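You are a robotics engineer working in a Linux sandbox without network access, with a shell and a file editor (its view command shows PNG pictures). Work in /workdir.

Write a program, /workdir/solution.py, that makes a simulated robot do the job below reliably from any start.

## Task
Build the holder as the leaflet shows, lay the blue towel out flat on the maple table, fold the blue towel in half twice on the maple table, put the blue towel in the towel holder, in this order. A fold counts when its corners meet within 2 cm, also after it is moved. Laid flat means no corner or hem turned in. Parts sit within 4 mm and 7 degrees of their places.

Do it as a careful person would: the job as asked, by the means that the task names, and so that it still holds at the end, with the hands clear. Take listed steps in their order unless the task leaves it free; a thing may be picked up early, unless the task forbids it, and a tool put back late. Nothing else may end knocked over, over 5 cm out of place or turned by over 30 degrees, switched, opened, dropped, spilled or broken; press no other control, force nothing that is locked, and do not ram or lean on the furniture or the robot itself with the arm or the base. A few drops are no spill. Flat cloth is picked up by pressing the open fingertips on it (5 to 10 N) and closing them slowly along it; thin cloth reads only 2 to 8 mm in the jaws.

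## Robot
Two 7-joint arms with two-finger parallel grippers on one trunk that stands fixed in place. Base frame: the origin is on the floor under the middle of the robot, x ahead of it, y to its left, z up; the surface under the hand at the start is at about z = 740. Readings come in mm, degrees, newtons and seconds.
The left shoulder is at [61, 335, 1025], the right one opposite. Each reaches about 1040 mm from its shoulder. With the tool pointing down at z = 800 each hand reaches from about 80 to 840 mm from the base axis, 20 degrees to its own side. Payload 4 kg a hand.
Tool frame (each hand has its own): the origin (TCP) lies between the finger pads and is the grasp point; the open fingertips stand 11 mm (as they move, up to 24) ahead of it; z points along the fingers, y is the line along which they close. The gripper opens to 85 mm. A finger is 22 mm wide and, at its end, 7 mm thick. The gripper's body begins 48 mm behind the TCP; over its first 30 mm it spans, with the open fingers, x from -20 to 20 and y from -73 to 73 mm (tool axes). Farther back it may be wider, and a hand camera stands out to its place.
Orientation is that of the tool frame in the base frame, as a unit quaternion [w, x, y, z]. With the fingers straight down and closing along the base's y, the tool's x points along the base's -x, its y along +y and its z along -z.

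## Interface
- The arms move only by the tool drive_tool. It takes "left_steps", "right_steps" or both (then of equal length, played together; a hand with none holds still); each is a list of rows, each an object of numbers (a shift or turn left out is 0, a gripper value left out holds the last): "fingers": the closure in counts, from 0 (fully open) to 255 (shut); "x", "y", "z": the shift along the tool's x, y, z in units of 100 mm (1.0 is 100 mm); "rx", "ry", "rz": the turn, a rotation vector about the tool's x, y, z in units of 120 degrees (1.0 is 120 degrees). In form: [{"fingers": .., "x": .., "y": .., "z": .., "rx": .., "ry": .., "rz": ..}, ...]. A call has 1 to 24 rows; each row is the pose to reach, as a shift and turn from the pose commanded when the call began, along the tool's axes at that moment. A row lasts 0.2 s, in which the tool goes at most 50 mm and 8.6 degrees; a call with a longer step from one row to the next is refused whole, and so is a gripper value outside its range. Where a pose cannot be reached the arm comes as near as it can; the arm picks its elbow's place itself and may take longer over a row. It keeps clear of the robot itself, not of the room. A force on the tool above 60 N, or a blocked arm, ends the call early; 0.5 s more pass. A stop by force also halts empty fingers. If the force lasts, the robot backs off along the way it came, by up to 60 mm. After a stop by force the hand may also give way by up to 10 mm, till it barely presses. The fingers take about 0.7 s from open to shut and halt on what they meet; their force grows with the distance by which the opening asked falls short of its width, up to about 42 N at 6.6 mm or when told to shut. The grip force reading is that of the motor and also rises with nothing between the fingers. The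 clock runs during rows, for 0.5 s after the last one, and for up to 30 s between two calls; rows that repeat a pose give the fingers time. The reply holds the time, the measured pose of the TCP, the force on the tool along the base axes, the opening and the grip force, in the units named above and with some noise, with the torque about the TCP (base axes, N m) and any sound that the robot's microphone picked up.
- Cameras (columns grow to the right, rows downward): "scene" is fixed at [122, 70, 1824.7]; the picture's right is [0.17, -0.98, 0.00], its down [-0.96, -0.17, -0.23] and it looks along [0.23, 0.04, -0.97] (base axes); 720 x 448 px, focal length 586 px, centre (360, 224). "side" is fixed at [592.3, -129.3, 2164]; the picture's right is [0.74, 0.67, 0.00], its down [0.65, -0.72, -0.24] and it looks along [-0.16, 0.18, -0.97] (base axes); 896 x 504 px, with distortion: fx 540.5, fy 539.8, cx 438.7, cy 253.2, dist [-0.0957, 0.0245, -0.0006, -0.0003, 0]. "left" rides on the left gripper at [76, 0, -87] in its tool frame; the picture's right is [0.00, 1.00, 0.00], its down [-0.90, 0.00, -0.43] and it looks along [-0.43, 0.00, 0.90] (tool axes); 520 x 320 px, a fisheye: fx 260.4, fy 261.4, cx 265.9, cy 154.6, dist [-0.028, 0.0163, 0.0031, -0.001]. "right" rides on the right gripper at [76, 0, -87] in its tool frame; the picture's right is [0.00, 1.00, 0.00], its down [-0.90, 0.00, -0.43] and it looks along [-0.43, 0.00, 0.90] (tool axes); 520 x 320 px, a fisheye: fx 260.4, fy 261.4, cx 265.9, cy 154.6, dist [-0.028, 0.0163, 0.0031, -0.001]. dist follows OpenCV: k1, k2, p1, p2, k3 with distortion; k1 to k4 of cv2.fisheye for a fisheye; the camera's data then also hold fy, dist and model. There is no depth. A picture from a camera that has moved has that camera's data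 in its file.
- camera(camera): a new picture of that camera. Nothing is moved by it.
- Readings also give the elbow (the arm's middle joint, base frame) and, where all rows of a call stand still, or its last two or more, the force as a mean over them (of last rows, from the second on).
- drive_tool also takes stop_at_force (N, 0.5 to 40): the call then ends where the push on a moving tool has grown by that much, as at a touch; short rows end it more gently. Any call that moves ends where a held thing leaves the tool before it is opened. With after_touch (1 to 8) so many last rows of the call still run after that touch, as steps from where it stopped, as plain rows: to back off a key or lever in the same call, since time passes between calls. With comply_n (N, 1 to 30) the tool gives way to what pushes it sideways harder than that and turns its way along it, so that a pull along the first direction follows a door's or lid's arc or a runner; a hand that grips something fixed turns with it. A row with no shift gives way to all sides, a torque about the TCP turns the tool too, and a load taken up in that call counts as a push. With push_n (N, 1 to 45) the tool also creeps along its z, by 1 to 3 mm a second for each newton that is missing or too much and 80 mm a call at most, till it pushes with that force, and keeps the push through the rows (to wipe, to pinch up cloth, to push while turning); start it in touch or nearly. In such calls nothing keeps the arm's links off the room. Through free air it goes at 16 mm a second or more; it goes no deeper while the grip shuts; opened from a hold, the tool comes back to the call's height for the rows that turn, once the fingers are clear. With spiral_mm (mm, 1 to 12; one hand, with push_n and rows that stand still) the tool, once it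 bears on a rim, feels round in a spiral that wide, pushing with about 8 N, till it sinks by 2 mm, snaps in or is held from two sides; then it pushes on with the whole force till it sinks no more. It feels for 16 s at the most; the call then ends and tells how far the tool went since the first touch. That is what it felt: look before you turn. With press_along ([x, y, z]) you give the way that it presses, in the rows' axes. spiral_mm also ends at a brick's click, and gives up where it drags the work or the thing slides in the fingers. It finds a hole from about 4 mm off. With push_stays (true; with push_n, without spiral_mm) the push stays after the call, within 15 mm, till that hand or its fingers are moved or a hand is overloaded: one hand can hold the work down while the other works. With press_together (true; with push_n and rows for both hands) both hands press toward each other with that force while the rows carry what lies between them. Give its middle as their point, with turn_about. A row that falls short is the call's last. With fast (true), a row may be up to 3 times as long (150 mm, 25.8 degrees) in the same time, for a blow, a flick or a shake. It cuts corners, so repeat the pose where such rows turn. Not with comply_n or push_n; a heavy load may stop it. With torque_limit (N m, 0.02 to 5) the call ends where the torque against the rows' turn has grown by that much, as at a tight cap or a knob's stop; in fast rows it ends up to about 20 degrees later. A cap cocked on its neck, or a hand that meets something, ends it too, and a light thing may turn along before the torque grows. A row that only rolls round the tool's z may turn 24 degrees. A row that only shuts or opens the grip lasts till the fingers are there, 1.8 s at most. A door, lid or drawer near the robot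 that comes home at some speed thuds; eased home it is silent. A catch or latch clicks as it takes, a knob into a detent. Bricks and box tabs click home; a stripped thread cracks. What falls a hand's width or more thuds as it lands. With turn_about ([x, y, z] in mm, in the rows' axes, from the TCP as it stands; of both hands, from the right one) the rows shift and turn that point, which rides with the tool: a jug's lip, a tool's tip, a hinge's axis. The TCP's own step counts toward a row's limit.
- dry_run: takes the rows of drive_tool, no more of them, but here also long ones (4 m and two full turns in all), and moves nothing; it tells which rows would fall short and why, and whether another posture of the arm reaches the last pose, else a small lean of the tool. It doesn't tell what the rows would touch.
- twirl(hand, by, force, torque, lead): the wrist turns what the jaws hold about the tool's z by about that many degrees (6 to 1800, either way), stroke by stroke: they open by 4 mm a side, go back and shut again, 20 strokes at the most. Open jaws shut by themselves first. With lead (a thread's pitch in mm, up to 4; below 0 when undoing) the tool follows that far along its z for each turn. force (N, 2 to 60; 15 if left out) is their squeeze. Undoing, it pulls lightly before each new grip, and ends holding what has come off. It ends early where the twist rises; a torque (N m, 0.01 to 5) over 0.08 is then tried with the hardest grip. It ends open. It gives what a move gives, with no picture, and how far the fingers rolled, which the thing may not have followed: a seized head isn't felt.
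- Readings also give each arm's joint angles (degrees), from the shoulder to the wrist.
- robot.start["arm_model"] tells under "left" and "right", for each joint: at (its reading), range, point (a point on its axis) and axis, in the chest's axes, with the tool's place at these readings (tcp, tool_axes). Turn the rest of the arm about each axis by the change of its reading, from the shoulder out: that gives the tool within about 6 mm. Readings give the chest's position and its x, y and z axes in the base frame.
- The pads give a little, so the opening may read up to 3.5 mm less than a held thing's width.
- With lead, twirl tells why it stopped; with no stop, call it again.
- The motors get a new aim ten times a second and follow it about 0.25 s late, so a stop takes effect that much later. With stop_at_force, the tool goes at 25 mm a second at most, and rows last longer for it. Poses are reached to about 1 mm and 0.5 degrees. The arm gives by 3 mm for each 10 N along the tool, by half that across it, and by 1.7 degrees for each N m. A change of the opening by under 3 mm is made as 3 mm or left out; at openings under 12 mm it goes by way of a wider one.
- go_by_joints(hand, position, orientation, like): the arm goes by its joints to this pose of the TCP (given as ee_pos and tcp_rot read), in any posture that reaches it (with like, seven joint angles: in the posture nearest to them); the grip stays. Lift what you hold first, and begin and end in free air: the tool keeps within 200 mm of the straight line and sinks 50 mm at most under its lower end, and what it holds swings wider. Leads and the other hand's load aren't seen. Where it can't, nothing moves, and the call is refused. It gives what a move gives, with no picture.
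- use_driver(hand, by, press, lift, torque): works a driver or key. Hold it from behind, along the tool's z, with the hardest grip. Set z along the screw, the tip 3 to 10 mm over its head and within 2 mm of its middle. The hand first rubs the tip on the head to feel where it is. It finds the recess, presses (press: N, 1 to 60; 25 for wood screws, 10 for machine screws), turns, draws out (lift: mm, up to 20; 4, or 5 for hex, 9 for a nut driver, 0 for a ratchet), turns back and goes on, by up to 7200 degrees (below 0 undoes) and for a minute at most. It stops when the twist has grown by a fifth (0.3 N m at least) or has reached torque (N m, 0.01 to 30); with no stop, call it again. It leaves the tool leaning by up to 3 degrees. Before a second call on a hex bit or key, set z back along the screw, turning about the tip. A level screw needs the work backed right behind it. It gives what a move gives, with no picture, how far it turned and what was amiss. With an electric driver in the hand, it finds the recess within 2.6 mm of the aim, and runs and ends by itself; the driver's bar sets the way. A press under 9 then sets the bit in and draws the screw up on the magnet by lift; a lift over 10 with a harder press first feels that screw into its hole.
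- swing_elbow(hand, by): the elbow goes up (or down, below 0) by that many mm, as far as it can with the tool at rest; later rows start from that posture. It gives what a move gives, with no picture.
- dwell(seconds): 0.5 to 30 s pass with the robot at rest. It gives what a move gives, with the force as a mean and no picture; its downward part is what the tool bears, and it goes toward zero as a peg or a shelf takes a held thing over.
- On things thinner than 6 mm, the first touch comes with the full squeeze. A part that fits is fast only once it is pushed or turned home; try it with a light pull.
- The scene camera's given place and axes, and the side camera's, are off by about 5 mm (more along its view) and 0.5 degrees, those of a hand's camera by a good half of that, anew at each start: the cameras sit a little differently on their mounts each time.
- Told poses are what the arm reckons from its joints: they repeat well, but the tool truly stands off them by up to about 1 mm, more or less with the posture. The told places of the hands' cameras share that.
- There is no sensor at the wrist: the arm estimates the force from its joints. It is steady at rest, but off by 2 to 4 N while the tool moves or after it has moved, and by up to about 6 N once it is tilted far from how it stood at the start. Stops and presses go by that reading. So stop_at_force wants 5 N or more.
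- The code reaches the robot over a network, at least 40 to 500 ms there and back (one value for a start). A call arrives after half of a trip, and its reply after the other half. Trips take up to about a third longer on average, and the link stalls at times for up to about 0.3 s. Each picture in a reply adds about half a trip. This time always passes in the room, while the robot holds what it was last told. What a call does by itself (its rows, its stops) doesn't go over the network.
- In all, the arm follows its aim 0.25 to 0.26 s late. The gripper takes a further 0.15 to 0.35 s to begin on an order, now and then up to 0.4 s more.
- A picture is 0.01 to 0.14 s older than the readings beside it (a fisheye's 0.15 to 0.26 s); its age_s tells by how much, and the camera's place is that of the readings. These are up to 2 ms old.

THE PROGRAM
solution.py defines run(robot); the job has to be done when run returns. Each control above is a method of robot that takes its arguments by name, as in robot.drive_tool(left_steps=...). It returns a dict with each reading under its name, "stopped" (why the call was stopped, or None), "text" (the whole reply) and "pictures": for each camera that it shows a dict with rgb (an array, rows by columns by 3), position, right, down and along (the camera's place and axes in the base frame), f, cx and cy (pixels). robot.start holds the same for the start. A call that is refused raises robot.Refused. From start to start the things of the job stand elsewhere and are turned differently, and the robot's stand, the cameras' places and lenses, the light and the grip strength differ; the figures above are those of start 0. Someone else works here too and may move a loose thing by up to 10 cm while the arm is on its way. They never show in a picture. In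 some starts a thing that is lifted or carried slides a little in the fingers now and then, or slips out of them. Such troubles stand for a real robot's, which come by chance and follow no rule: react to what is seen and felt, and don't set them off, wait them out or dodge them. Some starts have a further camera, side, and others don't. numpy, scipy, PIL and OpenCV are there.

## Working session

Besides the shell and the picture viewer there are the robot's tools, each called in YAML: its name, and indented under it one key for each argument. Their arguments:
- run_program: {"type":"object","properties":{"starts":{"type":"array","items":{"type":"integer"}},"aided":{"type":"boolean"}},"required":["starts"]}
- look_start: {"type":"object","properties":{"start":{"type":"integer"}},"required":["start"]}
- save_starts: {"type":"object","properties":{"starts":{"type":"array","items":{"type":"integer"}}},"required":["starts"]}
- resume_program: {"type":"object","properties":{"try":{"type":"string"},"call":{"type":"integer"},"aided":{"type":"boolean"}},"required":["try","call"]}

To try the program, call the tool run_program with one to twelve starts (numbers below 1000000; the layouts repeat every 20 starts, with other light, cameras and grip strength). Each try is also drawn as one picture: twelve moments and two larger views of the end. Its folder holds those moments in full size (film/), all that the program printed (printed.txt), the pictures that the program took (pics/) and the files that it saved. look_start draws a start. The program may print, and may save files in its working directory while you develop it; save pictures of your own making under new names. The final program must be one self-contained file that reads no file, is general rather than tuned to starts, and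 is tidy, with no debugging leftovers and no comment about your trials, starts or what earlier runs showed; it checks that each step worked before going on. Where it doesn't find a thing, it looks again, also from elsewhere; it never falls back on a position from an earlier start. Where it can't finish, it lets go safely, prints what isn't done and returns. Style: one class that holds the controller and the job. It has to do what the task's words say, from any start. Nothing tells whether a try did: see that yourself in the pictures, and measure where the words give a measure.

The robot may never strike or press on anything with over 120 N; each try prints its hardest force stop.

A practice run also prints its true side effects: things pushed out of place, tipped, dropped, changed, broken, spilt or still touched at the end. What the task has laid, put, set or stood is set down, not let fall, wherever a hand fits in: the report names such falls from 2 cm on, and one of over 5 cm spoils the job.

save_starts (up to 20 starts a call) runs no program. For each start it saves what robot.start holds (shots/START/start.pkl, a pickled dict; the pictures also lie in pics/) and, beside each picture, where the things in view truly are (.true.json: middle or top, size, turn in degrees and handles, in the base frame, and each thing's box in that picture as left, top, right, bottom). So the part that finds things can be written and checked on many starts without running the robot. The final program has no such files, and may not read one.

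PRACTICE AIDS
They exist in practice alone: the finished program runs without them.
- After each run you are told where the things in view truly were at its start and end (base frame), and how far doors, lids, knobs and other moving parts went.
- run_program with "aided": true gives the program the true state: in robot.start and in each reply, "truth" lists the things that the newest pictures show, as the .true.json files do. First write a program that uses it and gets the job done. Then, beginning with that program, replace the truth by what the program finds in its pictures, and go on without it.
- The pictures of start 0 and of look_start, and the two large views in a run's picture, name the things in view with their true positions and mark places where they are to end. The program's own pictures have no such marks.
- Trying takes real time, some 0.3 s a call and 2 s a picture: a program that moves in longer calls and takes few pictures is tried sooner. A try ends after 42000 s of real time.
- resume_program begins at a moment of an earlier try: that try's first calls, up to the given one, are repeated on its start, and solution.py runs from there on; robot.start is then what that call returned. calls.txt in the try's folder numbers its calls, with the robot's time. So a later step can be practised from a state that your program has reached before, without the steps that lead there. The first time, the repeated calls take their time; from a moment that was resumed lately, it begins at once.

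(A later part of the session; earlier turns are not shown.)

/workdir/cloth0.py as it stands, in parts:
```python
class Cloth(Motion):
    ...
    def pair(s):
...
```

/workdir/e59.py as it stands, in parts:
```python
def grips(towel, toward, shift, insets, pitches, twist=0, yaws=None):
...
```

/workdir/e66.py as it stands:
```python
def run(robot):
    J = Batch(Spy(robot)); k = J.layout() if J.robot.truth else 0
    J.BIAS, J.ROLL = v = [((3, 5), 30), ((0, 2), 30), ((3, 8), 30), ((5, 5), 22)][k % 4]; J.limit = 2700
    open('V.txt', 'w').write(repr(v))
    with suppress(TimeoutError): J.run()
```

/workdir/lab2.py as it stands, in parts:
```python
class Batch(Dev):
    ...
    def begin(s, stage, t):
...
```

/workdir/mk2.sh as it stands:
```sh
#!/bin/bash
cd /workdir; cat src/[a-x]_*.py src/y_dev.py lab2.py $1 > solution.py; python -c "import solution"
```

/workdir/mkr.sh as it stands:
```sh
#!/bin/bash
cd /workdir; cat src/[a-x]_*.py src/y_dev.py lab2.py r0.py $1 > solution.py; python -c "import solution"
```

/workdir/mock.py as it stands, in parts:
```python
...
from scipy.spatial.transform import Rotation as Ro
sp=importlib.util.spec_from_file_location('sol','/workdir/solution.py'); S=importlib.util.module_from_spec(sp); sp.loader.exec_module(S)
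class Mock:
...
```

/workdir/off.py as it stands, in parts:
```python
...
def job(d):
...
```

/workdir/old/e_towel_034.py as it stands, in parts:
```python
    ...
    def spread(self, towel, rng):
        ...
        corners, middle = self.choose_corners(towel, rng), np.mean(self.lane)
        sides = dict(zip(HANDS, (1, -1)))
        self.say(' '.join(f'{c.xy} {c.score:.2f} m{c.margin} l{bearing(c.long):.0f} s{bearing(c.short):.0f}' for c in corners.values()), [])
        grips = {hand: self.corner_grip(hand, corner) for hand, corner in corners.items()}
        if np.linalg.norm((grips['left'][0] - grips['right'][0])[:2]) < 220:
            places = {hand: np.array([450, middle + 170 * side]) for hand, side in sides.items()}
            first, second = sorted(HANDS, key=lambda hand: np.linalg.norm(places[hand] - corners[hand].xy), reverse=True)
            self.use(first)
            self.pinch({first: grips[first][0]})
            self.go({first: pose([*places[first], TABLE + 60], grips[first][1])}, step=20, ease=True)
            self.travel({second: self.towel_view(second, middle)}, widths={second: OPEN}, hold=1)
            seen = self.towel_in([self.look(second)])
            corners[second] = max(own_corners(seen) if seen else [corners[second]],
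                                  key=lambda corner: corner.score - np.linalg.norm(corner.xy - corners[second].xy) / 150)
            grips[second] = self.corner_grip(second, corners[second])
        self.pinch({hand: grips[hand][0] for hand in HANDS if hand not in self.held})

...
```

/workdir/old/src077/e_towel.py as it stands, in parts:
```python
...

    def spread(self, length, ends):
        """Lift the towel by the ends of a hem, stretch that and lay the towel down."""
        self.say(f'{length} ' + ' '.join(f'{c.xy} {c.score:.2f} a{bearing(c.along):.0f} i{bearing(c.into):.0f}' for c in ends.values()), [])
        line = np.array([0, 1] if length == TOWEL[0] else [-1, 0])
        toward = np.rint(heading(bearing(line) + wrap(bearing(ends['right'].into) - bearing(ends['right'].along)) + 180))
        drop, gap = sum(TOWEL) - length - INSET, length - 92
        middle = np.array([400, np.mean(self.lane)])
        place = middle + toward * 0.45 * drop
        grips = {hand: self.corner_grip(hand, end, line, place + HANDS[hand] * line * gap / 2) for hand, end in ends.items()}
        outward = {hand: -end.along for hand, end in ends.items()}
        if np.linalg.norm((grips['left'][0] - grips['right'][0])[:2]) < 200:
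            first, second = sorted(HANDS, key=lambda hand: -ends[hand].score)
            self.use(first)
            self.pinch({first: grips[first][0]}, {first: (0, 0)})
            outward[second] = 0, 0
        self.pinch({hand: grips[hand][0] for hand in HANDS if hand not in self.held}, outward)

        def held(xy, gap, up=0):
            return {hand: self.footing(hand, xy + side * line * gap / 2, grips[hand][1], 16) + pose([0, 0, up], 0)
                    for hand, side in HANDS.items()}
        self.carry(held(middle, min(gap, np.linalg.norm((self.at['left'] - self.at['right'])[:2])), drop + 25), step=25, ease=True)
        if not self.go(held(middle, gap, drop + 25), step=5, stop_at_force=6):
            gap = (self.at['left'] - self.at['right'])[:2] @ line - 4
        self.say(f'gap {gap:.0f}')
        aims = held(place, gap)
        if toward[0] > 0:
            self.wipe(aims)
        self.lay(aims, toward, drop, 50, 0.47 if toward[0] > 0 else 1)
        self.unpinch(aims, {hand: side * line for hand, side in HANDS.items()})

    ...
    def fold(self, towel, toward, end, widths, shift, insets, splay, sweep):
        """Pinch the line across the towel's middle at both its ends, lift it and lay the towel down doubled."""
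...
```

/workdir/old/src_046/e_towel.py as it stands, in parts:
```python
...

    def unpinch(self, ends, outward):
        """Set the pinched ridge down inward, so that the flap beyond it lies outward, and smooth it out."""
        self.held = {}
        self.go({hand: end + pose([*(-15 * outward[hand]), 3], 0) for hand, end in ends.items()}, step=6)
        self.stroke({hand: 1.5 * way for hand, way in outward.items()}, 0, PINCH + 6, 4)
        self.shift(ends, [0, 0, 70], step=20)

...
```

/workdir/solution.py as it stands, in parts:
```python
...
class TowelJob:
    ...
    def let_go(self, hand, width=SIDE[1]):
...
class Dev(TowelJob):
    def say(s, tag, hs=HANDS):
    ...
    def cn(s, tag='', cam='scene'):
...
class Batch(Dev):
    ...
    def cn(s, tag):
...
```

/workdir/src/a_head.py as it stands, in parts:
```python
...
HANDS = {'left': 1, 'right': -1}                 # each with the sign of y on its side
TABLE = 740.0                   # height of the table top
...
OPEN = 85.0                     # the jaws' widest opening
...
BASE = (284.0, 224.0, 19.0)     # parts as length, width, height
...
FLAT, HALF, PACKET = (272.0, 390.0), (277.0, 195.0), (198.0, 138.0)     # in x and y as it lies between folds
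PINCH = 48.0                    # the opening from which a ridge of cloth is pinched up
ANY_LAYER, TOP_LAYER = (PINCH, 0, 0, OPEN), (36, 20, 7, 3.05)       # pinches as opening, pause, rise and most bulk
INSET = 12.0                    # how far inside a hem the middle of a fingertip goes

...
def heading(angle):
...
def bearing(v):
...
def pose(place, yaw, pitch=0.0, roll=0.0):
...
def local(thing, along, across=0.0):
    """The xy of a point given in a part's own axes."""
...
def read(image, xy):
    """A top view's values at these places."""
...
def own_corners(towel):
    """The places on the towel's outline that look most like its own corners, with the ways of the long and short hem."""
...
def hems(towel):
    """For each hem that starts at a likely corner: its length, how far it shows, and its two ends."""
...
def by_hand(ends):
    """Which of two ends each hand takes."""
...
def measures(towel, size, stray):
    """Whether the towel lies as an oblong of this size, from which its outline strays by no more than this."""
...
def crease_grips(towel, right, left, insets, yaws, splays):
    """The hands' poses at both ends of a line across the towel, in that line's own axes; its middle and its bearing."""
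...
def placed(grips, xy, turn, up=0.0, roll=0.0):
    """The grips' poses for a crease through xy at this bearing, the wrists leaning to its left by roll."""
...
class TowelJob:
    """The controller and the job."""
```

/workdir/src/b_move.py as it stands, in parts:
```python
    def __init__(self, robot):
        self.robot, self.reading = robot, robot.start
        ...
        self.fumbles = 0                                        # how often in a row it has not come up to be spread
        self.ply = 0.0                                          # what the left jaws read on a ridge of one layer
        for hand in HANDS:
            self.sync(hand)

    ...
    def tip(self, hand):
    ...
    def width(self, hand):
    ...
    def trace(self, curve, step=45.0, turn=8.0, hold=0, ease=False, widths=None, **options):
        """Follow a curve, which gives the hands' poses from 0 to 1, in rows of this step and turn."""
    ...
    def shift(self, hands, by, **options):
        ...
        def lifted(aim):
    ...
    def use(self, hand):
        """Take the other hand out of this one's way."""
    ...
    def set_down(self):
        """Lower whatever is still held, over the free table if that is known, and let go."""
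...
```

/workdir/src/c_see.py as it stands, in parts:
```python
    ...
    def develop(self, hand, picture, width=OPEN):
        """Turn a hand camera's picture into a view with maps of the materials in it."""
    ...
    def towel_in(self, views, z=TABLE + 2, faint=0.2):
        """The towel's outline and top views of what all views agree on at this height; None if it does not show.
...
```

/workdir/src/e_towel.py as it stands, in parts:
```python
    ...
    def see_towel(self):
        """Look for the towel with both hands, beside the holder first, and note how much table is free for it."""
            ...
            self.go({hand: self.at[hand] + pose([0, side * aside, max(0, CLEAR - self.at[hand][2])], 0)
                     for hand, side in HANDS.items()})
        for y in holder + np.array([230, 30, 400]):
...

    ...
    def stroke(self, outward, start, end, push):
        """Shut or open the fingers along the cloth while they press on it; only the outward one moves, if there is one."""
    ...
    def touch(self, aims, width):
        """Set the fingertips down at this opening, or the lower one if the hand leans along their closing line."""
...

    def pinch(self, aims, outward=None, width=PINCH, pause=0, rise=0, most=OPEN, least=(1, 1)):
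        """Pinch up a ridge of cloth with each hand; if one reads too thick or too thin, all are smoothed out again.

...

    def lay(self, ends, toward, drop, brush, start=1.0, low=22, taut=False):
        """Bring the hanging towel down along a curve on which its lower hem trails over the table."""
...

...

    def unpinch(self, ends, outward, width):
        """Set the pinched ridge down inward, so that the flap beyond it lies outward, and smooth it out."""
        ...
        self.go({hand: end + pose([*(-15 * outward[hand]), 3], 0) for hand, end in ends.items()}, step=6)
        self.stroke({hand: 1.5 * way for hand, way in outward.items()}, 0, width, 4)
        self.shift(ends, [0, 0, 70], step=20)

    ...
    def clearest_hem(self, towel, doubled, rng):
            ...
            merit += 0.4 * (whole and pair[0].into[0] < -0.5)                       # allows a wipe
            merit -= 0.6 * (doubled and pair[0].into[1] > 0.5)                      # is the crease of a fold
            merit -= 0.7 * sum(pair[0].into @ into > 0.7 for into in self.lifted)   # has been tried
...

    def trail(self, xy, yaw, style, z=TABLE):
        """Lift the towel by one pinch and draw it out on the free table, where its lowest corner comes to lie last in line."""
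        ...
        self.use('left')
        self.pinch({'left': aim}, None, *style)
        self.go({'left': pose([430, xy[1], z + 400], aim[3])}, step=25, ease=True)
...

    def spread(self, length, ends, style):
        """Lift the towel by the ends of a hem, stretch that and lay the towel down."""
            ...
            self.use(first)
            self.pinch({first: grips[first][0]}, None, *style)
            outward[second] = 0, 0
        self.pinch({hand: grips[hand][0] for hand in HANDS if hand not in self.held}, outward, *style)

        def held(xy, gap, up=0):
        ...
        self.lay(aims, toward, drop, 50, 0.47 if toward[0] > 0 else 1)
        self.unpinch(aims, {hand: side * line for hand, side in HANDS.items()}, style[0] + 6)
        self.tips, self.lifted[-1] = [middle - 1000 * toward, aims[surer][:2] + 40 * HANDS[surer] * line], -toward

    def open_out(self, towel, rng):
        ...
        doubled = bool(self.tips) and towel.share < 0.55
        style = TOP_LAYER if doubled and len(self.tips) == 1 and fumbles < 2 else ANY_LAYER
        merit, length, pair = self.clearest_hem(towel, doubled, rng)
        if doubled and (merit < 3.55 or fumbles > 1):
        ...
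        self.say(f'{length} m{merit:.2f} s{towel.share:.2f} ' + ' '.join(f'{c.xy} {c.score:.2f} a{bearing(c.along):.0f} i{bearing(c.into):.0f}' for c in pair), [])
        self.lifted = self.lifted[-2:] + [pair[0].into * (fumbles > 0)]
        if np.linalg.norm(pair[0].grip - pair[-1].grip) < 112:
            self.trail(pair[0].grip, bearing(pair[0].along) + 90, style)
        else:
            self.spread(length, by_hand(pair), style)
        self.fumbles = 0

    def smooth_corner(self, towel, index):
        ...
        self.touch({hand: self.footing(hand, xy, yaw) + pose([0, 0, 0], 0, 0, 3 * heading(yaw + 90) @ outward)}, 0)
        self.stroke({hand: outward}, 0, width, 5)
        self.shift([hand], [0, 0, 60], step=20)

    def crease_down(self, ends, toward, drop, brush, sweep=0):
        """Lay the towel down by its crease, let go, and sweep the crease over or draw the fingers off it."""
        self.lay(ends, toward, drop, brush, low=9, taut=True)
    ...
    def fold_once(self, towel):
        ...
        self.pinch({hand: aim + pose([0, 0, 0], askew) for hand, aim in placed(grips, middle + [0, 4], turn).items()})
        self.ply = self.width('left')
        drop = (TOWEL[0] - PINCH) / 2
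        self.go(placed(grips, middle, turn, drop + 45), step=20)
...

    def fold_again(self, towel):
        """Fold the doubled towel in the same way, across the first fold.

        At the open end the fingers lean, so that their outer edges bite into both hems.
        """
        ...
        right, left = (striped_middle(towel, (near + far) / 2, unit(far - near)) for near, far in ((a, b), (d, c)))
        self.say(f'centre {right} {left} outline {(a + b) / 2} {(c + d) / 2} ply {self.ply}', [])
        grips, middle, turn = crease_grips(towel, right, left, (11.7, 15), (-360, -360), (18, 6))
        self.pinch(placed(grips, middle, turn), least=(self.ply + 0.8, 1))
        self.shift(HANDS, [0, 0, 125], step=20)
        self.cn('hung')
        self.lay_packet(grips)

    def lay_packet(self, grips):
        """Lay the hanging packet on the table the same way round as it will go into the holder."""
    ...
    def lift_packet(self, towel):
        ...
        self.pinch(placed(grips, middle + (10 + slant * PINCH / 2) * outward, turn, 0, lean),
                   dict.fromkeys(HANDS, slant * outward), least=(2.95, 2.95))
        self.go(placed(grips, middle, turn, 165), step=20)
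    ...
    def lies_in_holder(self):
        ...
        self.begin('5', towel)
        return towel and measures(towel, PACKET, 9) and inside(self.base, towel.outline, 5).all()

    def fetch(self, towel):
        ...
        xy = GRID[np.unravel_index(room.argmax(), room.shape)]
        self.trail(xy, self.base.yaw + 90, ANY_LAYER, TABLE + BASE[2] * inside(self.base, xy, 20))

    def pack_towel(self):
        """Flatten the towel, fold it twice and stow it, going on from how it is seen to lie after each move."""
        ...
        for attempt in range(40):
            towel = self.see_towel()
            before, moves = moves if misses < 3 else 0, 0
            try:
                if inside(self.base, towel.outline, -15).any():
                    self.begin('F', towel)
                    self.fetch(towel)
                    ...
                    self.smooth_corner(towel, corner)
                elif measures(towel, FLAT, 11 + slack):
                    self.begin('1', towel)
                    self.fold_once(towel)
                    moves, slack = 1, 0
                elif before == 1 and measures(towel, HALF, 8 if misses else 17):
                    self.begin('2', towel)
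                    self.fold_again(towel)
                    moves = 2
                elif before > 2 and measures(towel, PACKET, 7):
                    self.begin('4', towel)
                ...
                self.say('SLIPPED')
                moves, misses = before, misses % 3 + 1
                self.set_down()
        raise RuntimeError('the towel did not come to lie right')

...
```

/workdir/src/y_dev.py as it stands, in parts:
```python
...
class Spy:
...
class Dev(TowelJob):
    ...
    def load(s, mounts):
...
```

```bash
cd /workdir; cp -r src old/src_2200; cat > ed1.py <<'E'
import re
def sub(f, a, b):
    t = open(f).read(); assert t.count(a) == 1, (f, a, t.count(a)); open(f, 'w').write(t.replace(a, b))
H, M, T = 'src/a_head.py', 'src/b_move.py', 'src/e_towel.py'
sub(H, "ANY_LAYER, TOP_LAYER = (PINCH, 0, 0, OPEN), (36, 20, 7, 3.05)       # pinches as opening, pause, rise and most bulk\n",
    "TWO_HEMS = 3.6                  # the least that the jaws read on a ridge of two hems\n")
t = open(H).read() + open(M).read()
F = H if 'self.ply = 0.0' in open(H).read() else M
sub(F, "        self.ply = 0.0                                          # what the left jaws read on a ridge of one layer\n",
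    "        self.curls = []                                         # corners that have to be pinched before they lie flat\n")
t = open(T).read()
a, b = t.index('    def pinch('), t.index('    def lay(')
t = t[:a] + '''    def pinch(self, aims, outward=None, least=1.0):
        """Pinch up a ridge of cloth with each hand and give their widths; if one is too thin, smooth all out again."""
        outward = {hand: outward[hand] if outward else (0, 0) for hand in aims}
        self.touch(aims, PINCH)
        self.stroke(outward, PINCH, 0, 7)
        self.shift(aims, [0, 0, 4], hold=2)
        self.cn('closed')
        widths = {hand: self.width(hand) for hand in aims}
        if min(widths.values()) < least:
            self.shift(aims, [0, 0, -2])
            self.stroke(outward, 0, PINCH + 16, 5)
            raise InterruptedError(self.tip(next(iter(aims)))[:2])
        self.held.update(dict.fromkeys(aims, 1.0))
        self.shift(aims, [0, 0, 36], step=10)
        self.say('pinched ' + str(widths), [])
        return widths

''' + t[b:]
open(T, 'w').write(t)
sub(T, "def unpinch(self, ends, outward, width):", "def unpinch(self, ends, outward):")
sub(T, "for hand, way in outward.items()}, 0, width, 4)", "for hand, way in outward.items()}, 0, PINCH + 6, 4)")
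sub(T, "            merit -= 0.6 * (doubled", "            merit += 1.0 * whole * any(np.linalg.norm(end.xy - xy) < 35 for end in pair for xy in self.curls)\n            merit -= 0.6 * (doubled")
sub(T, "def trail(self, xy, yaw, style, z=TABLE):", "def trail(self, xy, yaw, z=TABLE):")
sub(T, "self.pinch({'left': aim}, None, *style)", "self.pinch({'left': aim})")
sub(T, "def spread(self, length, ends, style):", "def spread(self, length, ends):")
sub(T, "self.pinch({first: grips[first][0]}, None, *style)", "self.pinch({first: grips[first][0]})")
sub(T, "if hand not in self.held}, outward, *style)", "if hand not in self.held}, outward)")
sub(T, "for hand, side in HANDS.items()}, style[0] + 6)", "for hand, side in HANDS.items()})")
sub(T, "        style = TOP_LAYER if doubled and len(self.tips) == 1 and fumbles < 2 else ANY_LAYER\n", "")
sub(T, "        self.lifted = self.lifted[-2:] + [pair[0].into * (fumbles > 0)]\n", "        self.lifted, self.curls = self.lifted[-2:] + [pair[0].into * (fumbles > 0)], []\n")
sub(T, "pair[-1].grip) < 112:", "pair[-1].grip) < 135:")
sub(T, "bearing(pair[0].along) + 90, style)", "bearing(pair[0].along) + 90)")
sub(T, "by_hand(pair), style)", "by_hand(pair))")
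sub(T, """        self.stroke({hand: outward}, 0, width, 5)
        self.shift([hand], [0, 0, 60], step=20)
""", """        self.stroke({hand: outward}, 0, width, 5)
        self.shift([hand], [0, 0, 60], step=20)
        if hand == 'right' and towel.gaps[index] > 14:      # it springs up again, and the first fold would turn it under
            self.curls.append(corner)
""")
sub(T, "        self.ply = self.width('left')\n", "")
sub(T, '''        """Fold the doubled towel in the same way, across the first fold.

''', '''        """Fold the doubled towel in the same way, across the first fold. If a hem stays down, open it and give False.

''')
sub(T, " ply {self.ply}'", "'")
sub(T, """        self.pinch(placed(grips, middle, turn), least=(self.ply + 0.8, 1))
        self.shift(HANDS, [0, 0, 125], step=20)
        self.cn('hung')
        self.lay_packet(grips)
""", '''        if self.pinch(placed(grips, middle, turn))['left'] < TWO_HEMS:
            self.peel()
            return False
        self.shift(HANDS, [0, 0, 125], step=20)
        self.cn('hung')
        self.lay_packet(grips)
        return True

    def peel(self):
        """Turn the upper layer back like a page with the left hand, so that the hem under it can be taken."""
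        self.shift(['right'], [0, 0, -32], step=10)
        self.let_go('right', 30)
        self.use('left')
        start = self.at['left'].copy()
        radius = (start[1] - self.lane[0] - 70) / 2
        self.trace(lambda u: {'left': start + pose([0, 0, -25 * u], 0) + pose([0, *(radius * (heading(180 * u) - [1, 0]))], 0)},
                   step=25, ease=True)
        self.let_go('left', 30)
        self.tips = []
''')
sub(T, "least=(2.95, 2.95))", "2.95)")
sub(T, "measures(towel, PACKET, 9) and inside", "measures(towel, PACKET, 13) and inside")
sub(T, "self.base.yaw + 90, ANY_LAYER, TABLE", "self.base.yaw + 90, TABLE")
sub(T, """            towel = self.see_towel()
            before, moves = moves if misses < 3 else 0, 0
            try:
""", """            before, moves = moves if misses < 3 else 0, 0
            try:
                towel = self.see_towel()
""")
sub(T, "elif measures(towel, FLAT, 11 + slack):", "elif measures(towel, FLAT, 11 + slack) and not self.curls:")
sub(T, """                    self.fold_again(towel)
                    moves = 2
                elif before > 2 and measures(towel, PACKET, 7):""", """                    moves = 2 if self.fold_again(towel) else 0
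                elif before > 2 and measures(towel, PACKET, 7 if before == 3 else 11):""")
sub(T, """                moves, misses = before, misses % 3 + 1
                self.set_down()
""", """                moves, misses = before, misses + 1
                self.set_down()
                if misses > 7:
                    raise
""")
sub(T, "                    moves, slack = 1, 0\n", "                    moves, slack, smoothed[:] = 1, 0, False\n")
open(T, 'a').write('''

def run(robot):
    TowelJob(robot).run()
''')
E
python ed1.py && cat > strip.py <<'E'
"""src -> final solution.py"""
import glob,re,sys
t=''.join(open(f).read() for f in sorted(glob.glob('src/[a-x]_*.py')))
t=re.sub(r'(?m)^ *self\.(say|cn|begin)\(.*\n','',t)
open(sys.argv[1] if len(sys.argv)>1 else 'solution.py','w').write(t)
E
python strip.py /tmp/final.py; python -m pyflakes /tmp/final.py 2>&1 | head; python -c "import ast;ast.parse(open('/tmp/final.py').read())"; wc /tmp/final.py; cat e66.py; tail -22 mock.py; cat m3.py
```

```text
python3.13: No module named pyflakes
 1404  9953 79577 /tmp/final.py
def run(robot):
    J = Batch(Spy(robot)); k = J.layout() if J.robot.truth else 0
    J.BIAS, J.ROLL = v = [((3, 5), 30), ((0, 2), 30), ((3, 8), 30), ((5, 5), 22)][k % 4]; J.limit = 2700
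    open('V.txt', 'w').write(repr(v))
    with suppress(TimeoutError): J.run()
        if camera not in s.H: return {'pictures':{camera:{}},'truth':s.truth()}
        H=s.H[camera]; R=H['R']; A=R@np.array([[0,1,0],[-0.9015,0,-0.4328],[-0.4328,0,0.9015]]).T; o=H['p']+R@[76,0,-87]
        x,y=np.meshgrid((np.arange(520)-260)/260,(np.arange(320)-160)/260); a=np.hypot(x,y)+1e-9; D=np.dstack([x/a*np.sin(a),y/a*np.sin(a),np.cos(a)])@A.T
        at=lambda z:o+D*((z-o[2])/np.minimum(D[...,2],-1e-3))[...,None]
        im=np.zeros((320,520,3))+[215,180,120]; G=at(742); m=S.inside(s.towel,G[...,:2]); im[m]=[60,110,170]
        im[m&(((G[...,:2]-s.towel.middle[:2])@S.heading(s.towel.yaw+90)+120)%39.5<13)]=[215,210,195]
        for P in sorted(s.P.values(),key=lambda P:(P.size[1]==10,-np.linalg.norm(P.middle-o))):
            im[S.hits(P,o,o+D)]=[225,220,205] if P.size[1]==140 else [80,50,32]; G=at(P.middle[2]+P.size[2]/2)[...,:2]
            if P.size[1]!=140: im[S.inside(P,G)]=[150,105,75]
            if P.size==S.SIDE: im[S.inside(S.standing((12,10,1),S.local(P,110),0,P.yaw),G)]=[40,25,15]
            if P.size==S.BASE:
                for sg in (1,-1): im[S.inside(S.standing(S.GROOVE,S.local(P,0,sg*98),0,P.yaw),G)]=[40,22,15]
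        if s.towel.middle[2]>755: im[S.inside(s.towel,at(765)[...,:2])]=[60,110,170]
        return {'truth':s.truth(),'pictures':{camera:dict(rgb=im.astype(np.uint8),position=o,right=A[:,0],down=A[:,1],along=A[:,2],f=260,fy=260,cx=260,cy=160,dist=[0,0,0,0])}}
os.makedirs('/tmp/mock',exist_ok=True); os.chdir('/tmp/mock')
for n in sys.argv[1:]:
    m=Mock(int(n)); out=io.StringIO()
    try:
        with contextlib.redirect_stdout(out): S.run(m)
    except Exception: out.write('CRASH '+traceback.format_exc()[-900:])
    L=out.getvalue().split('\n'); bad=[i for i,l in enumerate(L) if 'CRASH' in l]
    print(n,'t',round(m.t),'calls',m.calls,'pics',m.pics,*(L if os.environ.get('V') else [l for l in L if 'MOCK' in l or 'FAIL' in l or 'ot done' in l][:8]+(L[bad[0]:] if bad else [])),sep='\n' if bad or os.environ.get('V') else ' ')
import sys; A=sys.argv[1:]; sys.argv=sys.argv[:1]
exec(open('/workdir/mock.py').read())
M=pickle.load(open('/tmp/M.pkl','rb')); ims=[]; rng=np.random.default_rng(0)
n=0
for r in M[int(A[0])::int(A[1])]:
    t=r['t']
    if t.share>0.55: continue
    lay=int(r['name'][4:7])%20
    m=Mock(lay); m.towel=S.standing((392,275,2),(390,0),740,88); J=S.Batch(S.Spy(m)); J.base=m.base
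    h=max(S.local(J.base,a*142,112)[1] for a in (-1,1)); J.lane=h,h+450
    J.tips=[t.middle+1000*S.heading(rng.choice([0,90,180,270]))]
    if n%3: J.tips.append(t.outline[np.argmax(np.linalg.norm(t.outline-J.tips[0],axis=1))])
    n+=1
    for hand in S.HANDS: J.travel({hand:J.towel_view(hand,h+230)})
    out=io.StringIO(); open('say.txt','w').close(); c=m.calls
    try:
        with contextlib.redirect_stdout(out): J.open_out(t,rng)
    except Exception: out.write('CRASH '+traceback.format_exc()[-500:])
    print(r['name'],len(J.tips),'calls',m.calls-c,open('say.txt').read().split('#')[0][:90],'|',' '.join(out.getvalue().split())[:300])
```

```bash
cd /workdir; python - <<'E'
exec(open('ed1.py').read().split("sub(H,")[0])
sub(T, """                if misses > 7:
                    raise
""", """                if misses > 7:
                    break
""")
E
cat > e68.py <<E
MOUNTS = {454: $(cat runs/090_start454/mount.txt), 451: $(cat runs/090_start451/mount.txt)}
def run(robot):
    J = Batch(Spy(robot)); J.limit = 2500; open('V.txt', 'w').write('x')
    if J.robot.start['clock'] < 5: return J.run()
    late = J.robot.start['clock'] > 225
    J.load(MOUNTS[454 if late else 451])
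    with suppress(TimeoutError):
        if late:
            t = J.see_towel(); J.begin('2', t); J.tips = [np.array([0, 1000])]
            if J.fold_again(t): return
        J.pack_towel()
E
./mk2.sh e68.py; python mock.py 0 8 13 2>&1 | tail; grep -n -B3 -A3 " 24[5-9]\.[0-9]" runs/090_start454/calls.txt | head -40; echo; grep -n -B3 -A3 " 18[6-9]\.[0-9]\| 190\.[0-9]" runs/090_start451/calls.txt | head -30
```

```text
0 t 384 calls 188 pics 51
8 t 386 calls 188 pics 51
13 t 392 calls 192 pics 54    MOCK lean left 0 [327. 280. 924.] 149
111-111 239.6 s drive_tool
112-112 241.0 s drive_tool
113-113 242.8 s drive_tool
114:114 248.1 s drive_tool
115:115 248.2 s camera
116:116 248.3 s camera
117-117 251.7 s drive_tool
118-118 253.0 s drive_tool
119-119 255.5 s drive_tool

78-78 181.2 s drive_tool
79-79 182.8 s drive_tool
80-80 184.1 s drive_tool
81:81 186.1 s drive_tool
82:82 187.6 s drive_tool
83:83 189.7 s drive_tool
84:84 189.9 s camera
85:85 190.4 s camera
86-86 193.8 s drive_tool
87-87 198.0 s drive_tool
88-88 199.5 s drive_tool
```

resume_program:
  try: "090_start454"
  call: 113
  aided: true

```text
start 454: the program ran to its end; ended at 283 s after 22 calls; force stops 0; side effects: none; picture: runs/091_start454/film.png
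truly, at the start (base frame, mm): towel holder middle [355.0, -202.0, 749.0], turned -90.0 degrees; side slat middle [362.0, 506.0, 782.0], turned -94.0 degrees; side slat middle [359.0, 466.0, 782.0], turned -94.0 degrees; cross slat middle [356.0, 426.0, 786.0], turned -94.0 degrees; blue towel middle [382.0, 136.0, 761.0], its own corners [[458.0, 46.0, 741.0], [402.0, 133.0, 741.0], [352.0, 297.0, 741.0], [470.0, 141.0, 741.0]], 27% lying open; maple table top [585.0, 120.0, 740.0], turned -90.0 degrees; towel holder top [337.0, -202.0, 759.0], turned -90.0 degrees; slat board middle [359.0, 466.0, 754.0], turned -94.0 degrees; towel holder leaflet middle [688.0, 108.0, 873.0], turned -99.0 degrees; filter base middle [876.0, 539.0, 772.0], turned -85.0 degrees
truly, at the end (base frame, mm): towel holder middle [355.0, -202.0, 749.0], turned -90.0 degrees; side slat middle [362.0, 506.0, 782.0], turned -94.0 degrees; side slat middle [359.0, 466.0, 782.0], turned -94.0 degrees; cross slat middle [356.0, 426.0, 786.0], turned -94.0 degrees; blue towel middle [426.0, 100.0, 744.0], its own corners [[333.0, 171.0, 744.0], [337.0, 166.0, 742.0], [331.0, 148.0, 741.0], [329.0, 163.0, 744.0]], 27% lying open; maple table top [585.0, 120.0, 740.0], turned -90.0 degrees; towel holder top [337.0, -202.0, 759.0], turned -90.0 degrees; towel holder leaflet middle [688.0, 108.0, 873.0], turned -99.0 degrees; faucet base middle [905.0, 120.0, 798.0], turned -90.0 degrees
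```

```bash
cd /workdir; ls runs | tail -3
```

```text
090_start454
090_start455
091_start454
```

```bash
cd /workdir; cut -c1-200 runs/091_start454/say.txt; cat > e68.py <<E
MOUNTS = {454: $(cat runs/090_start454/mount.txt), 451: $(cat runs/090_start451/mount.txt)}
def run(robot):
    J = Batch(Spy(robot)); J.limit = 800; open('V.txt', 'w').write('x')
    if J.robot.start['clock'] < 5: return J.run()
    J.load(MOUNTS[454])
    with suppress(TimeoutError):
        t = J.see_towel(); J.begin('2', t)
        a, b, c, d = t.corners
        grips, middle, turn = crease_grips(t, (a + b) / 2 + [8, 0], (c + d) / 2 + [8, 0], (22, 15), (-360, -360), (18, 6))
        J.pinch(placed(grips, middle, turn)); J.peel()
        J.pack_towel()
E
./mk2.sh e68.py
```

```text
SEE p2 stray 3 gaps [0. 2. 2. 3.] sides [277. 195. 279. 194.] mid [409. 123.] | open 0.51 top 752 L 3 12 S 275 273 D 273 275 [[547,218,1],[272,214,1],[274,218,12],[547,220,3]] #4 t249(9) 
BEGIN 2 #4 t249(9) 
centre [409.2  25.9] [410.7 220.4] outline [408.3  26. ] [408.8 220.4] #4 t249(9) 
pinched {'left': 4.4, 'right': 4.0} #11 t267(71) 
```

resume_program:
  try: "090_start454"
  call: 113
  aided: true

```text
start 454: the program ran to its end; ended at 398 s after 72 calls; force stops 0; side effects: none; picture: runs/092_start454/film.png
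truly, at the start (base frame, mm): towel holder middle [355.0, -202.0, 749.0], turned -90.0 degrees; side slat middle [362.0, 506.0, 782.0], turned -94.0 degrees; side slat middle [359.0, 466.0, 782.0], turned -94.0 degrees; cross slat middle [356.0, 426.0, 786.0], turned -94.0 degrees; blue towel middle [382.0, 136.0, 761.0], its own corners [[458.0, 46.0, 741.0], [402.0, 133.0, 741.0], [352.0, 297.0, 741.0], [470.0, 141.0, 741.0]], 27% lying open; maple table top [585.0, 120.0, 740.0], turned -90.0 degrees; towel holder top [337.0, -202.0, 759.0], turned -90.0 degrees; slat board middle [359.0, 466.0, 754.0], turned -94.0 degrees; towel holder leaflet middle [688.0, 108.0, 873.0], turned -99.0 degrees; filter base middle [876.0, 539.0, 772.0], turned -85.0 degrees
truly, at the end (base frame, mm): towel holder middle [355.0, -202.0, 749.0], turned -90.0 degrees; side slat middle [362.0, 506.0, 782.0], turned -94.0 degrees; side slat middle [359.0, 466.0, 782.0], turned -94.0 degrees; cross slat middle [356.0, 426.0, 786.0], turned -94.0 degrees; blue towel middle [482.0, 151.0, 747.0], its own corners [[542.0, -59.0, 741.0], [333.0, 103.0, 750.0], [502.0, 350.0, 751.0], [369.0, 192.0, 747.0]], 46% lying open; maple table top [585.0, 120.0, 740.0], turned -90.0 degrees; towel holder top [337.0, -202.0, 759.0], turned -90.0 degrees; towel holder leaflet middle [688.0, 108.0, 873.0], turned -99.0 degrees; slat board middle [359.0, 466.0, 754.0], turned -94.0 degrees
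```

```bash
cd /workdir; cut -c1-220 runs/092_start454/say.txt; python nd.py 92
```

```text
SEE p2 stray 3 gaps [1. 2. 2. 2.] sides [278. 195. 279. 193.] mid [409. 123.] | open 0.51 top 752 L 3 12 S 275 273 D 273 275 [[547,218,1],[272,214,1],[274,218,12],[547,220,3]] #4 t249(15) 
BEGIN 2 #4 t249(15) 
pinched {'left': 4.0, 'right': 2.4} #11 t271(169) 
SEE p4 stray 17 gaps [17.  9. 16.  7.] sides [155. 128. 132. 150.] mid [411.  29.] | open 0.2 top 808 L 28 38 S 62 63 D 58 81 [[475,83,11],[414,92,17],[424,55,15],[487,58,11]] #24 t295(318) 
BEGIN O #24 t295(318) 
270.0 m1.02 s0.19 [466.  84.] 0.44 a-132 i-42 [362. -30.] 0.40 a48 i-42 #24 t295(318) 
pinched {'left': 5.2} #33 t322(464) 
SEE p6 stray 82 gaps [13. 82. 13. 16.] sides [136. 403.  83. 357.] mid [354. 123.] | open 0.29 top 773 L 264 157 S 230 154 D 385 102 [[256,-74,1],[322,146,9],[399,283,13],[423,131,1]] #45 t350(621) 
BEGIN O #45 t350(621) 
390.0 m2.72 s0.28 [446. 282.] 1.00 a-134 i-44 [254. -42.] 0.40 a30 i120 #45 t350(621) 
pinched {'left': 4.4, 'right': 2.8} #52 t364(688) 
gap 298 #54 t369(714)  l: [ 399.5  302.8 1022.8] F[0.3, -1.8, 0.1] w4.4 r: [ 400.3    4.3 1023.1] F[-0.7, 1.3, 0.8] w3.2
SEE p8 stray 57 gaps [ 2.  1. 17. 57.] sides [217. 394. 145. 240.] mid [464. 148.] | open 0.46 top 775 L 305 299 S 265 207 D 411 96 [[542,-59,1],[333,103,10],[502,350,11],[369,192,7]] #70 t398(870) 
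BEGIN O #70 t398(870) 
454 x at2 0,2/2,4 3|278,195,279,193 w4.0/2.4 atO#24 17 atO#45 82 atO#70 57
```

```bash
cd /workdir; sed -n 119,126p runs/090_start454/calls.txt; grep -A22 "^#122 " runs/090_start454/log.txt | grep -E "grip_width|ee_pos"; cat > e68.py <<E
MOUNT = $(cat runs/090_start454/mount.txt)
def run(robot):
    J = Batch(Spy(robot)); J.limit = 650; open('V.txt', 'w').write('x')
    if J.robot.start['clock'] < 5: return J.run()
    J.load(MOUNT)
    h = max(local(J.base, a * BASE[0] / 2, BASE[1] / 2)[1] for a in (-1, 1)); J.lane = h, h + 480
    J.say('start')
    with suppress(TimeoutError):
        J.held.update(dict.fromkeys(HANDS, 1.0)); J.shift(HANDS, [0, 0, 36], step=10); J.say('lifted')
        J.peel(); J.say('peeled')
        J.pack_towel()
E
./mk2.sh e68.py
```

```text
119 255.5 s drive_tool
120 256.6 s drive_tool
121 267.0 s drive_tool
122 268.1 s drive_tool
123 268.2 s camera
124 269.0 s drive_tool
125 270.1 s drive_tool
126 274.5 s drive_tool
left_ee_pos: [410.1, 215.7, 769.6]
left_grip_width: 2.8
right_ee_pos: [409.0, 37.9, 768.4]
right_grip_width: 3.6
```

resume_program:
  try: "090_start454"
  call: 122
  aided: true

```text
start 454: the program ran to its end; ended at 451 s after 82 calls; force stops 0; side effects: none; picture: runs/093_start454/film.png
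truly, at the start (base frame, mm): towel holder middle [355.0, -202.0, 749.0], turned -90.0 degrees; side slat middle [362.0, 506.0, 782.0], turned -94.0 degrees; side slat middle [359.0, 466.0, 782.0], turned -94.0 degrees; cross slat middle [356.0, 426.0, 786.0], turned -94.0 degrees; blue towel middle [382.0, 136.0, 761.0], its own corners [[458.0, 46.0, 741.0], [402.0, 133.0, 741.0], [352.0, 297.0, 741.0], [470.0, 141.0, 741.0]], 27% lying open; maple table top [585.0, 120.0, 740.0], turned -90.0 degrees; towel holder top [337.0, -202.0, 759.0], turned -90.0 degrees; slat board middle [359.0, 466.0, 754.0], turned -94.0 degrees; towel holder leaflet middle [688.0, 108.0, 873.0], turned -99.0 degrees; filter base middle [876.0, 539.0, 772.0], turned -85.0 degrees
truly, at the end (base frame, mm): towel holder middle [355.0, -202.0, 749.0], turned -90.0 degrees; side slat middle [362.0, 506.0, 782.0], turned -94.0 degrees; side slat middle [359.0, 466.0, 782.0], turned -94.0 degrees; cross slat middle [356.0, 426.0, 786.0], turned -94.0 degrees; blue towel middle [411.0, 148.0, 742.0], its own corners [[563.0, 332.0, 741.0], [297.0, 348.0, 741.0], [264.0, -37.0, 741.0], [532.0, -38.0, 741.0]], 97% lying open; maple table top [585.0, 120.0, 740.0], turned -90.0 degrees; towel holder top [337.0, -202.0, 759.0], turned -90.0 degrees; towel holder leaflet middle [688.0, 108.0, 873.0], turned -99.0 degrees; slat board middle [359.0, 466.0, 754.0], turned -94.0 degrees
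```

```bash
cd /workdir; cut -c1-220 runs/093_start454/say.txt; python nd.py 93
```

```text
start #0 t268(1)  l: [409.9 208.1 746.6] F[0.0, -1.0, 1.1] w2.8 r: [409.   40.4 744.4] F[-1.5, -0.5, 0.2] w3.6
lifted #1 t270(8)  l: [410.4 207.9 782.4] F[-0.6, -0.7, 0.4] w2.8 r: [408.6  40.5 780.8] F[0.0, 0.2, -0.9] w3.6
peeled #9 t286(63)  l: [409.8  -1.3 816.9] F[-0.4, -1.3, 1.7] w44.8 r: [ 340.3 -560.1  959. ] F[-1.3, -0.1, 2.0] w43.6
SEE p2 stray 69 gaps [ 9. 69.  5.  7.] sides [225. 285. 238. 239.] mid [404.  97.] | open 0.53 top 786 L 215 172 S 226 34 D 239 185 [[521,225,1],[295,217,1],[353,56,16],[387,57,13]] #14 t293(73) 
BEGIN O #14 t293(73) 
270.0 m3.54 s0.54 [520. 222.] 1.00 a180 i-90 [294. 214.] 0.86 a6 i-84 #14 t293(73) 
pinched {'right': 2.8} #23 t322(160) 
pinched {'left': 2.4} #30 t340(268) 
gap 178 #32 t345(310)  l: [ 312.1  150.  1146.6] F[1.7, -0.5, 0.0] w2.4 r: [ 488.4  150.1 1146.6] F[-4.1, -2.1, 1.8] w2.8
SEE p4 stray 27 gaps [ 4.  2.  7. 27.] sides [277. 401. 271. 366.] mid [384. 147.] | open 0.96 top 770 L 395 351 S 232 275 D 478 419 [[538,336,1],[307,317,1],[223,-24,1],[496,-57,1]] #46 t375(493) 
BEGIN S #46 t375(493) 
SEE p6 stray 18 gaps [ 4.  3.  4. 18.] sides [277. 396. 269. 381.] mid [361. 183.] | open 0.98 top 759 L 397 361 S 246 275 D 478 440 [[517,368,1],[271,364,1],[201,10,1],[473,-27,1]] #58 t400(566) 
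BEGIN O #58 t400(566) 
270.0 m3.94 s1.02 [202.  12.] 0.93 a-6 i84 [470. -26.] 1.00 a168 i78 #58 t400(566) 
pinched {'left': 3.2, 'right': 3.2} #65 t416(610) 
gap 178 #67 t421(632)  l: [ 310.9  149.2 1145.6] F[2.3, 0.2, 0.0] w3.2 r: [ 488.2  150.1 1146.4] F[-4.1, -1.3, 0.9] w3.2
SEE p8 stray 10 gaps [ 8.  3.  2. 10.] sides [275. 369. 273. 395.] mid [409. 152.] | open 0.97 top 759 L 371 386 S 266 268 D 475 452 [[563,332,1],[297,348,1],[264,-37,1],[532,-38,1]] #81 t451(728) 
BEGIN S #81 t451(728) 
454 x atO#14 69 atS#46 27 atO#58 18 atS#81 10
```

```bash
cd /workdir; cat off.py; ls runs/093_start454/*.pkl; cp runs/090_start454/mount.txt runs/093_start454/; cat > t40.py <<'E'
from off import *
d='runs/093_start454'; F=sorted(glob.glob(d+'/p*_seetowel.pkl')); J=job(d)
for k in (1,2,3):
    P=[pickle.load(open(f,'rb')) for f in F[2*k:2*k+2]]; V=[J.develop(h,p) for h,p in zip(('left','right'),P)]
    t=S.TowelJob.towel_in(J,V); print(k,[(c.xy.tolist(),round(float(c.score),2)) for c in S.own_corners(t)])
    for length,shown,a,b in S.hems(t):
        if a.score>0.5: print('  ',length,round(shown),a.xy,round(float(a.score),2),b.xy,round(float(b.score),2),a.into.round(1))
E
python t40.py; python sh.py 93 454:0:3
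```

```text
import pickle,glob,re,numpy as np,importlib.util
sp=importlib.util.spec_from_file_location('sol','/workdir/solution.py'); S=importlib.util.module_from_spec(sp); sp.loader.exec_module(S)
def job(d):
    J=S.TowelJob.__new__(S.TowelJob); J.mount={h:np.array(m) for h,m in eval(open(d+'/mount.txt').read()).items()}; J.tint=dict.fromkeys(S.HANDS,(0,0.16,-0.35)); return J
def sights(d):
    """(towel, true corners, views) for each see_towel of a try"""
    J=job(d); F=sorted(glob.glob(d+'/p*_seetowel.pkl'))
    for a,b in zip(F[::2],F[1::2]):
        P=[pickle.load(open(f,'rb')) for f in (a,b)]
        V=[J.develop(f.split('_')[-2],p) for f,p in zip((a,b),P)]
        T=[t for p in P for t in p.get('truth',[]) if t['name']=='blue towel']
        yield J.towel_in(V),(np.array(T[-1]['own_corners']) if T else None),V
runs/093_start454/p001_left_seetowel.pkl
runs/093_start454/p002_right_seetowel.pkl
runs/093_start454/p003_left_seetowel.pkl
runs/093_start454/p004_right_seetowel.pkl
runs/093_start454/p005_left_seetowel.pkl
runs/093_start454/p006_right_seetowel.pkl
runs/093_start454/p007_left_seetowel.pkl
runs/093_start454/p008_right_seetowel.pkl
1 [([496.0, -54.0], 1.0), ([224.0, -24.0], 1.0), ([536.0, 336.0], 1.0), ([302.0, 344.0], 0.84), ([456.0, -52.0], 0.48), ([414.0, -48.0], 0.48)]
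   390.0 392 [496. -54.] 1.0 [536. 336.] 1.0 [-1.   0.1]
   390.0 325 [224. -24.] 1.0 [302. 344.] 0.84 [1. 0.]
   390.0 367 [536. 336.] 1.0 [496. -54.] 1.0 [-1.  0.]
   390.0 376 [302. 344.] 0.84 [224. -24.] 1.0 [ 1.  -0.2]
   270.0 273 [496. -54.] 1.0 [224. -24.] 1.0 [0.1 1. ]
   270.0 276 [224. -24.] 1.0 [500. -24.] 0.4 [0. 1.]
   270.0 244 [536. 336.] 1.0 [262. 286.] 0.4 [-0. -1.]
   270.0 237 [302. 344.] 0.84 [534. 294.] 0.4 [-0.2 -1. ]
2 [([470.0, -24.0], 1.0), ([512.0, 368.0], 0.99), ([202.0, 12.0], 0.93), ([272.0, 388.0], 0.81), ([430.0, -20.0], 0.48), ([390.0, -16.0], 0.48)]
   390.0 368 [470. -24.] 1.0 [512. 368.] 0.99 [-1.   0.2]
   390.0 368 [512. 368.] 0.99 [470. -24.] 1.0 [-1.  0.]
   390.0 363 [202.  12.] 0.93 [272. 388.] 0.81 [ 1.  -0.1]
   390.0 377 [272. 388.] 0.81 [202.  12.] 0.93 [ 1.  -0.2]
   270.0 273 [470. -24.] 1.0 [202.  12.] 0.93 [0.2 1. ]
   270.0 259 [512. 368.] 0.99 [234. 336.] 0.4 [-0. -1.]
   270.0 273 [202.  12.] 0.93 [470. -24.] 1.0 [0.1 1. ]
   270.0 247 [272. 388.] 0.81 [514. 336.] 0.4 [-0.2 -1. ]
3 [([530.0, -36.0], 1.0), ([560.0, 332.0], 1.0), ([264.0, -34.0], 0.85), ([400.0, 346.0], 0.48), ([484.0, 338.0], 0.48), ([322.0, 356.0], 0.48)]
   390.0 375 [530. -36.] 1.0 [492. 338.] 0.4 [-1.  -0.1]
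   390.0 350 [560. 332.] 1.0 [530. -36.] 1.0 [-1.  0.]
   390.0 362 [264. -34.] 0.85 [300. 350.] 0.4 [1. 0.]
   270.0 246 [530. -36.] 1.0 [264. -34.] 0.85 [-0.1  1. ]
   270.0 270 [560. 332.] 1.0 [290. 332.] 0.4 [-0. -1.]
   270.0 268 [264. -34.] 0.85 [530. -36.] 1.0 [0. 1.]
```

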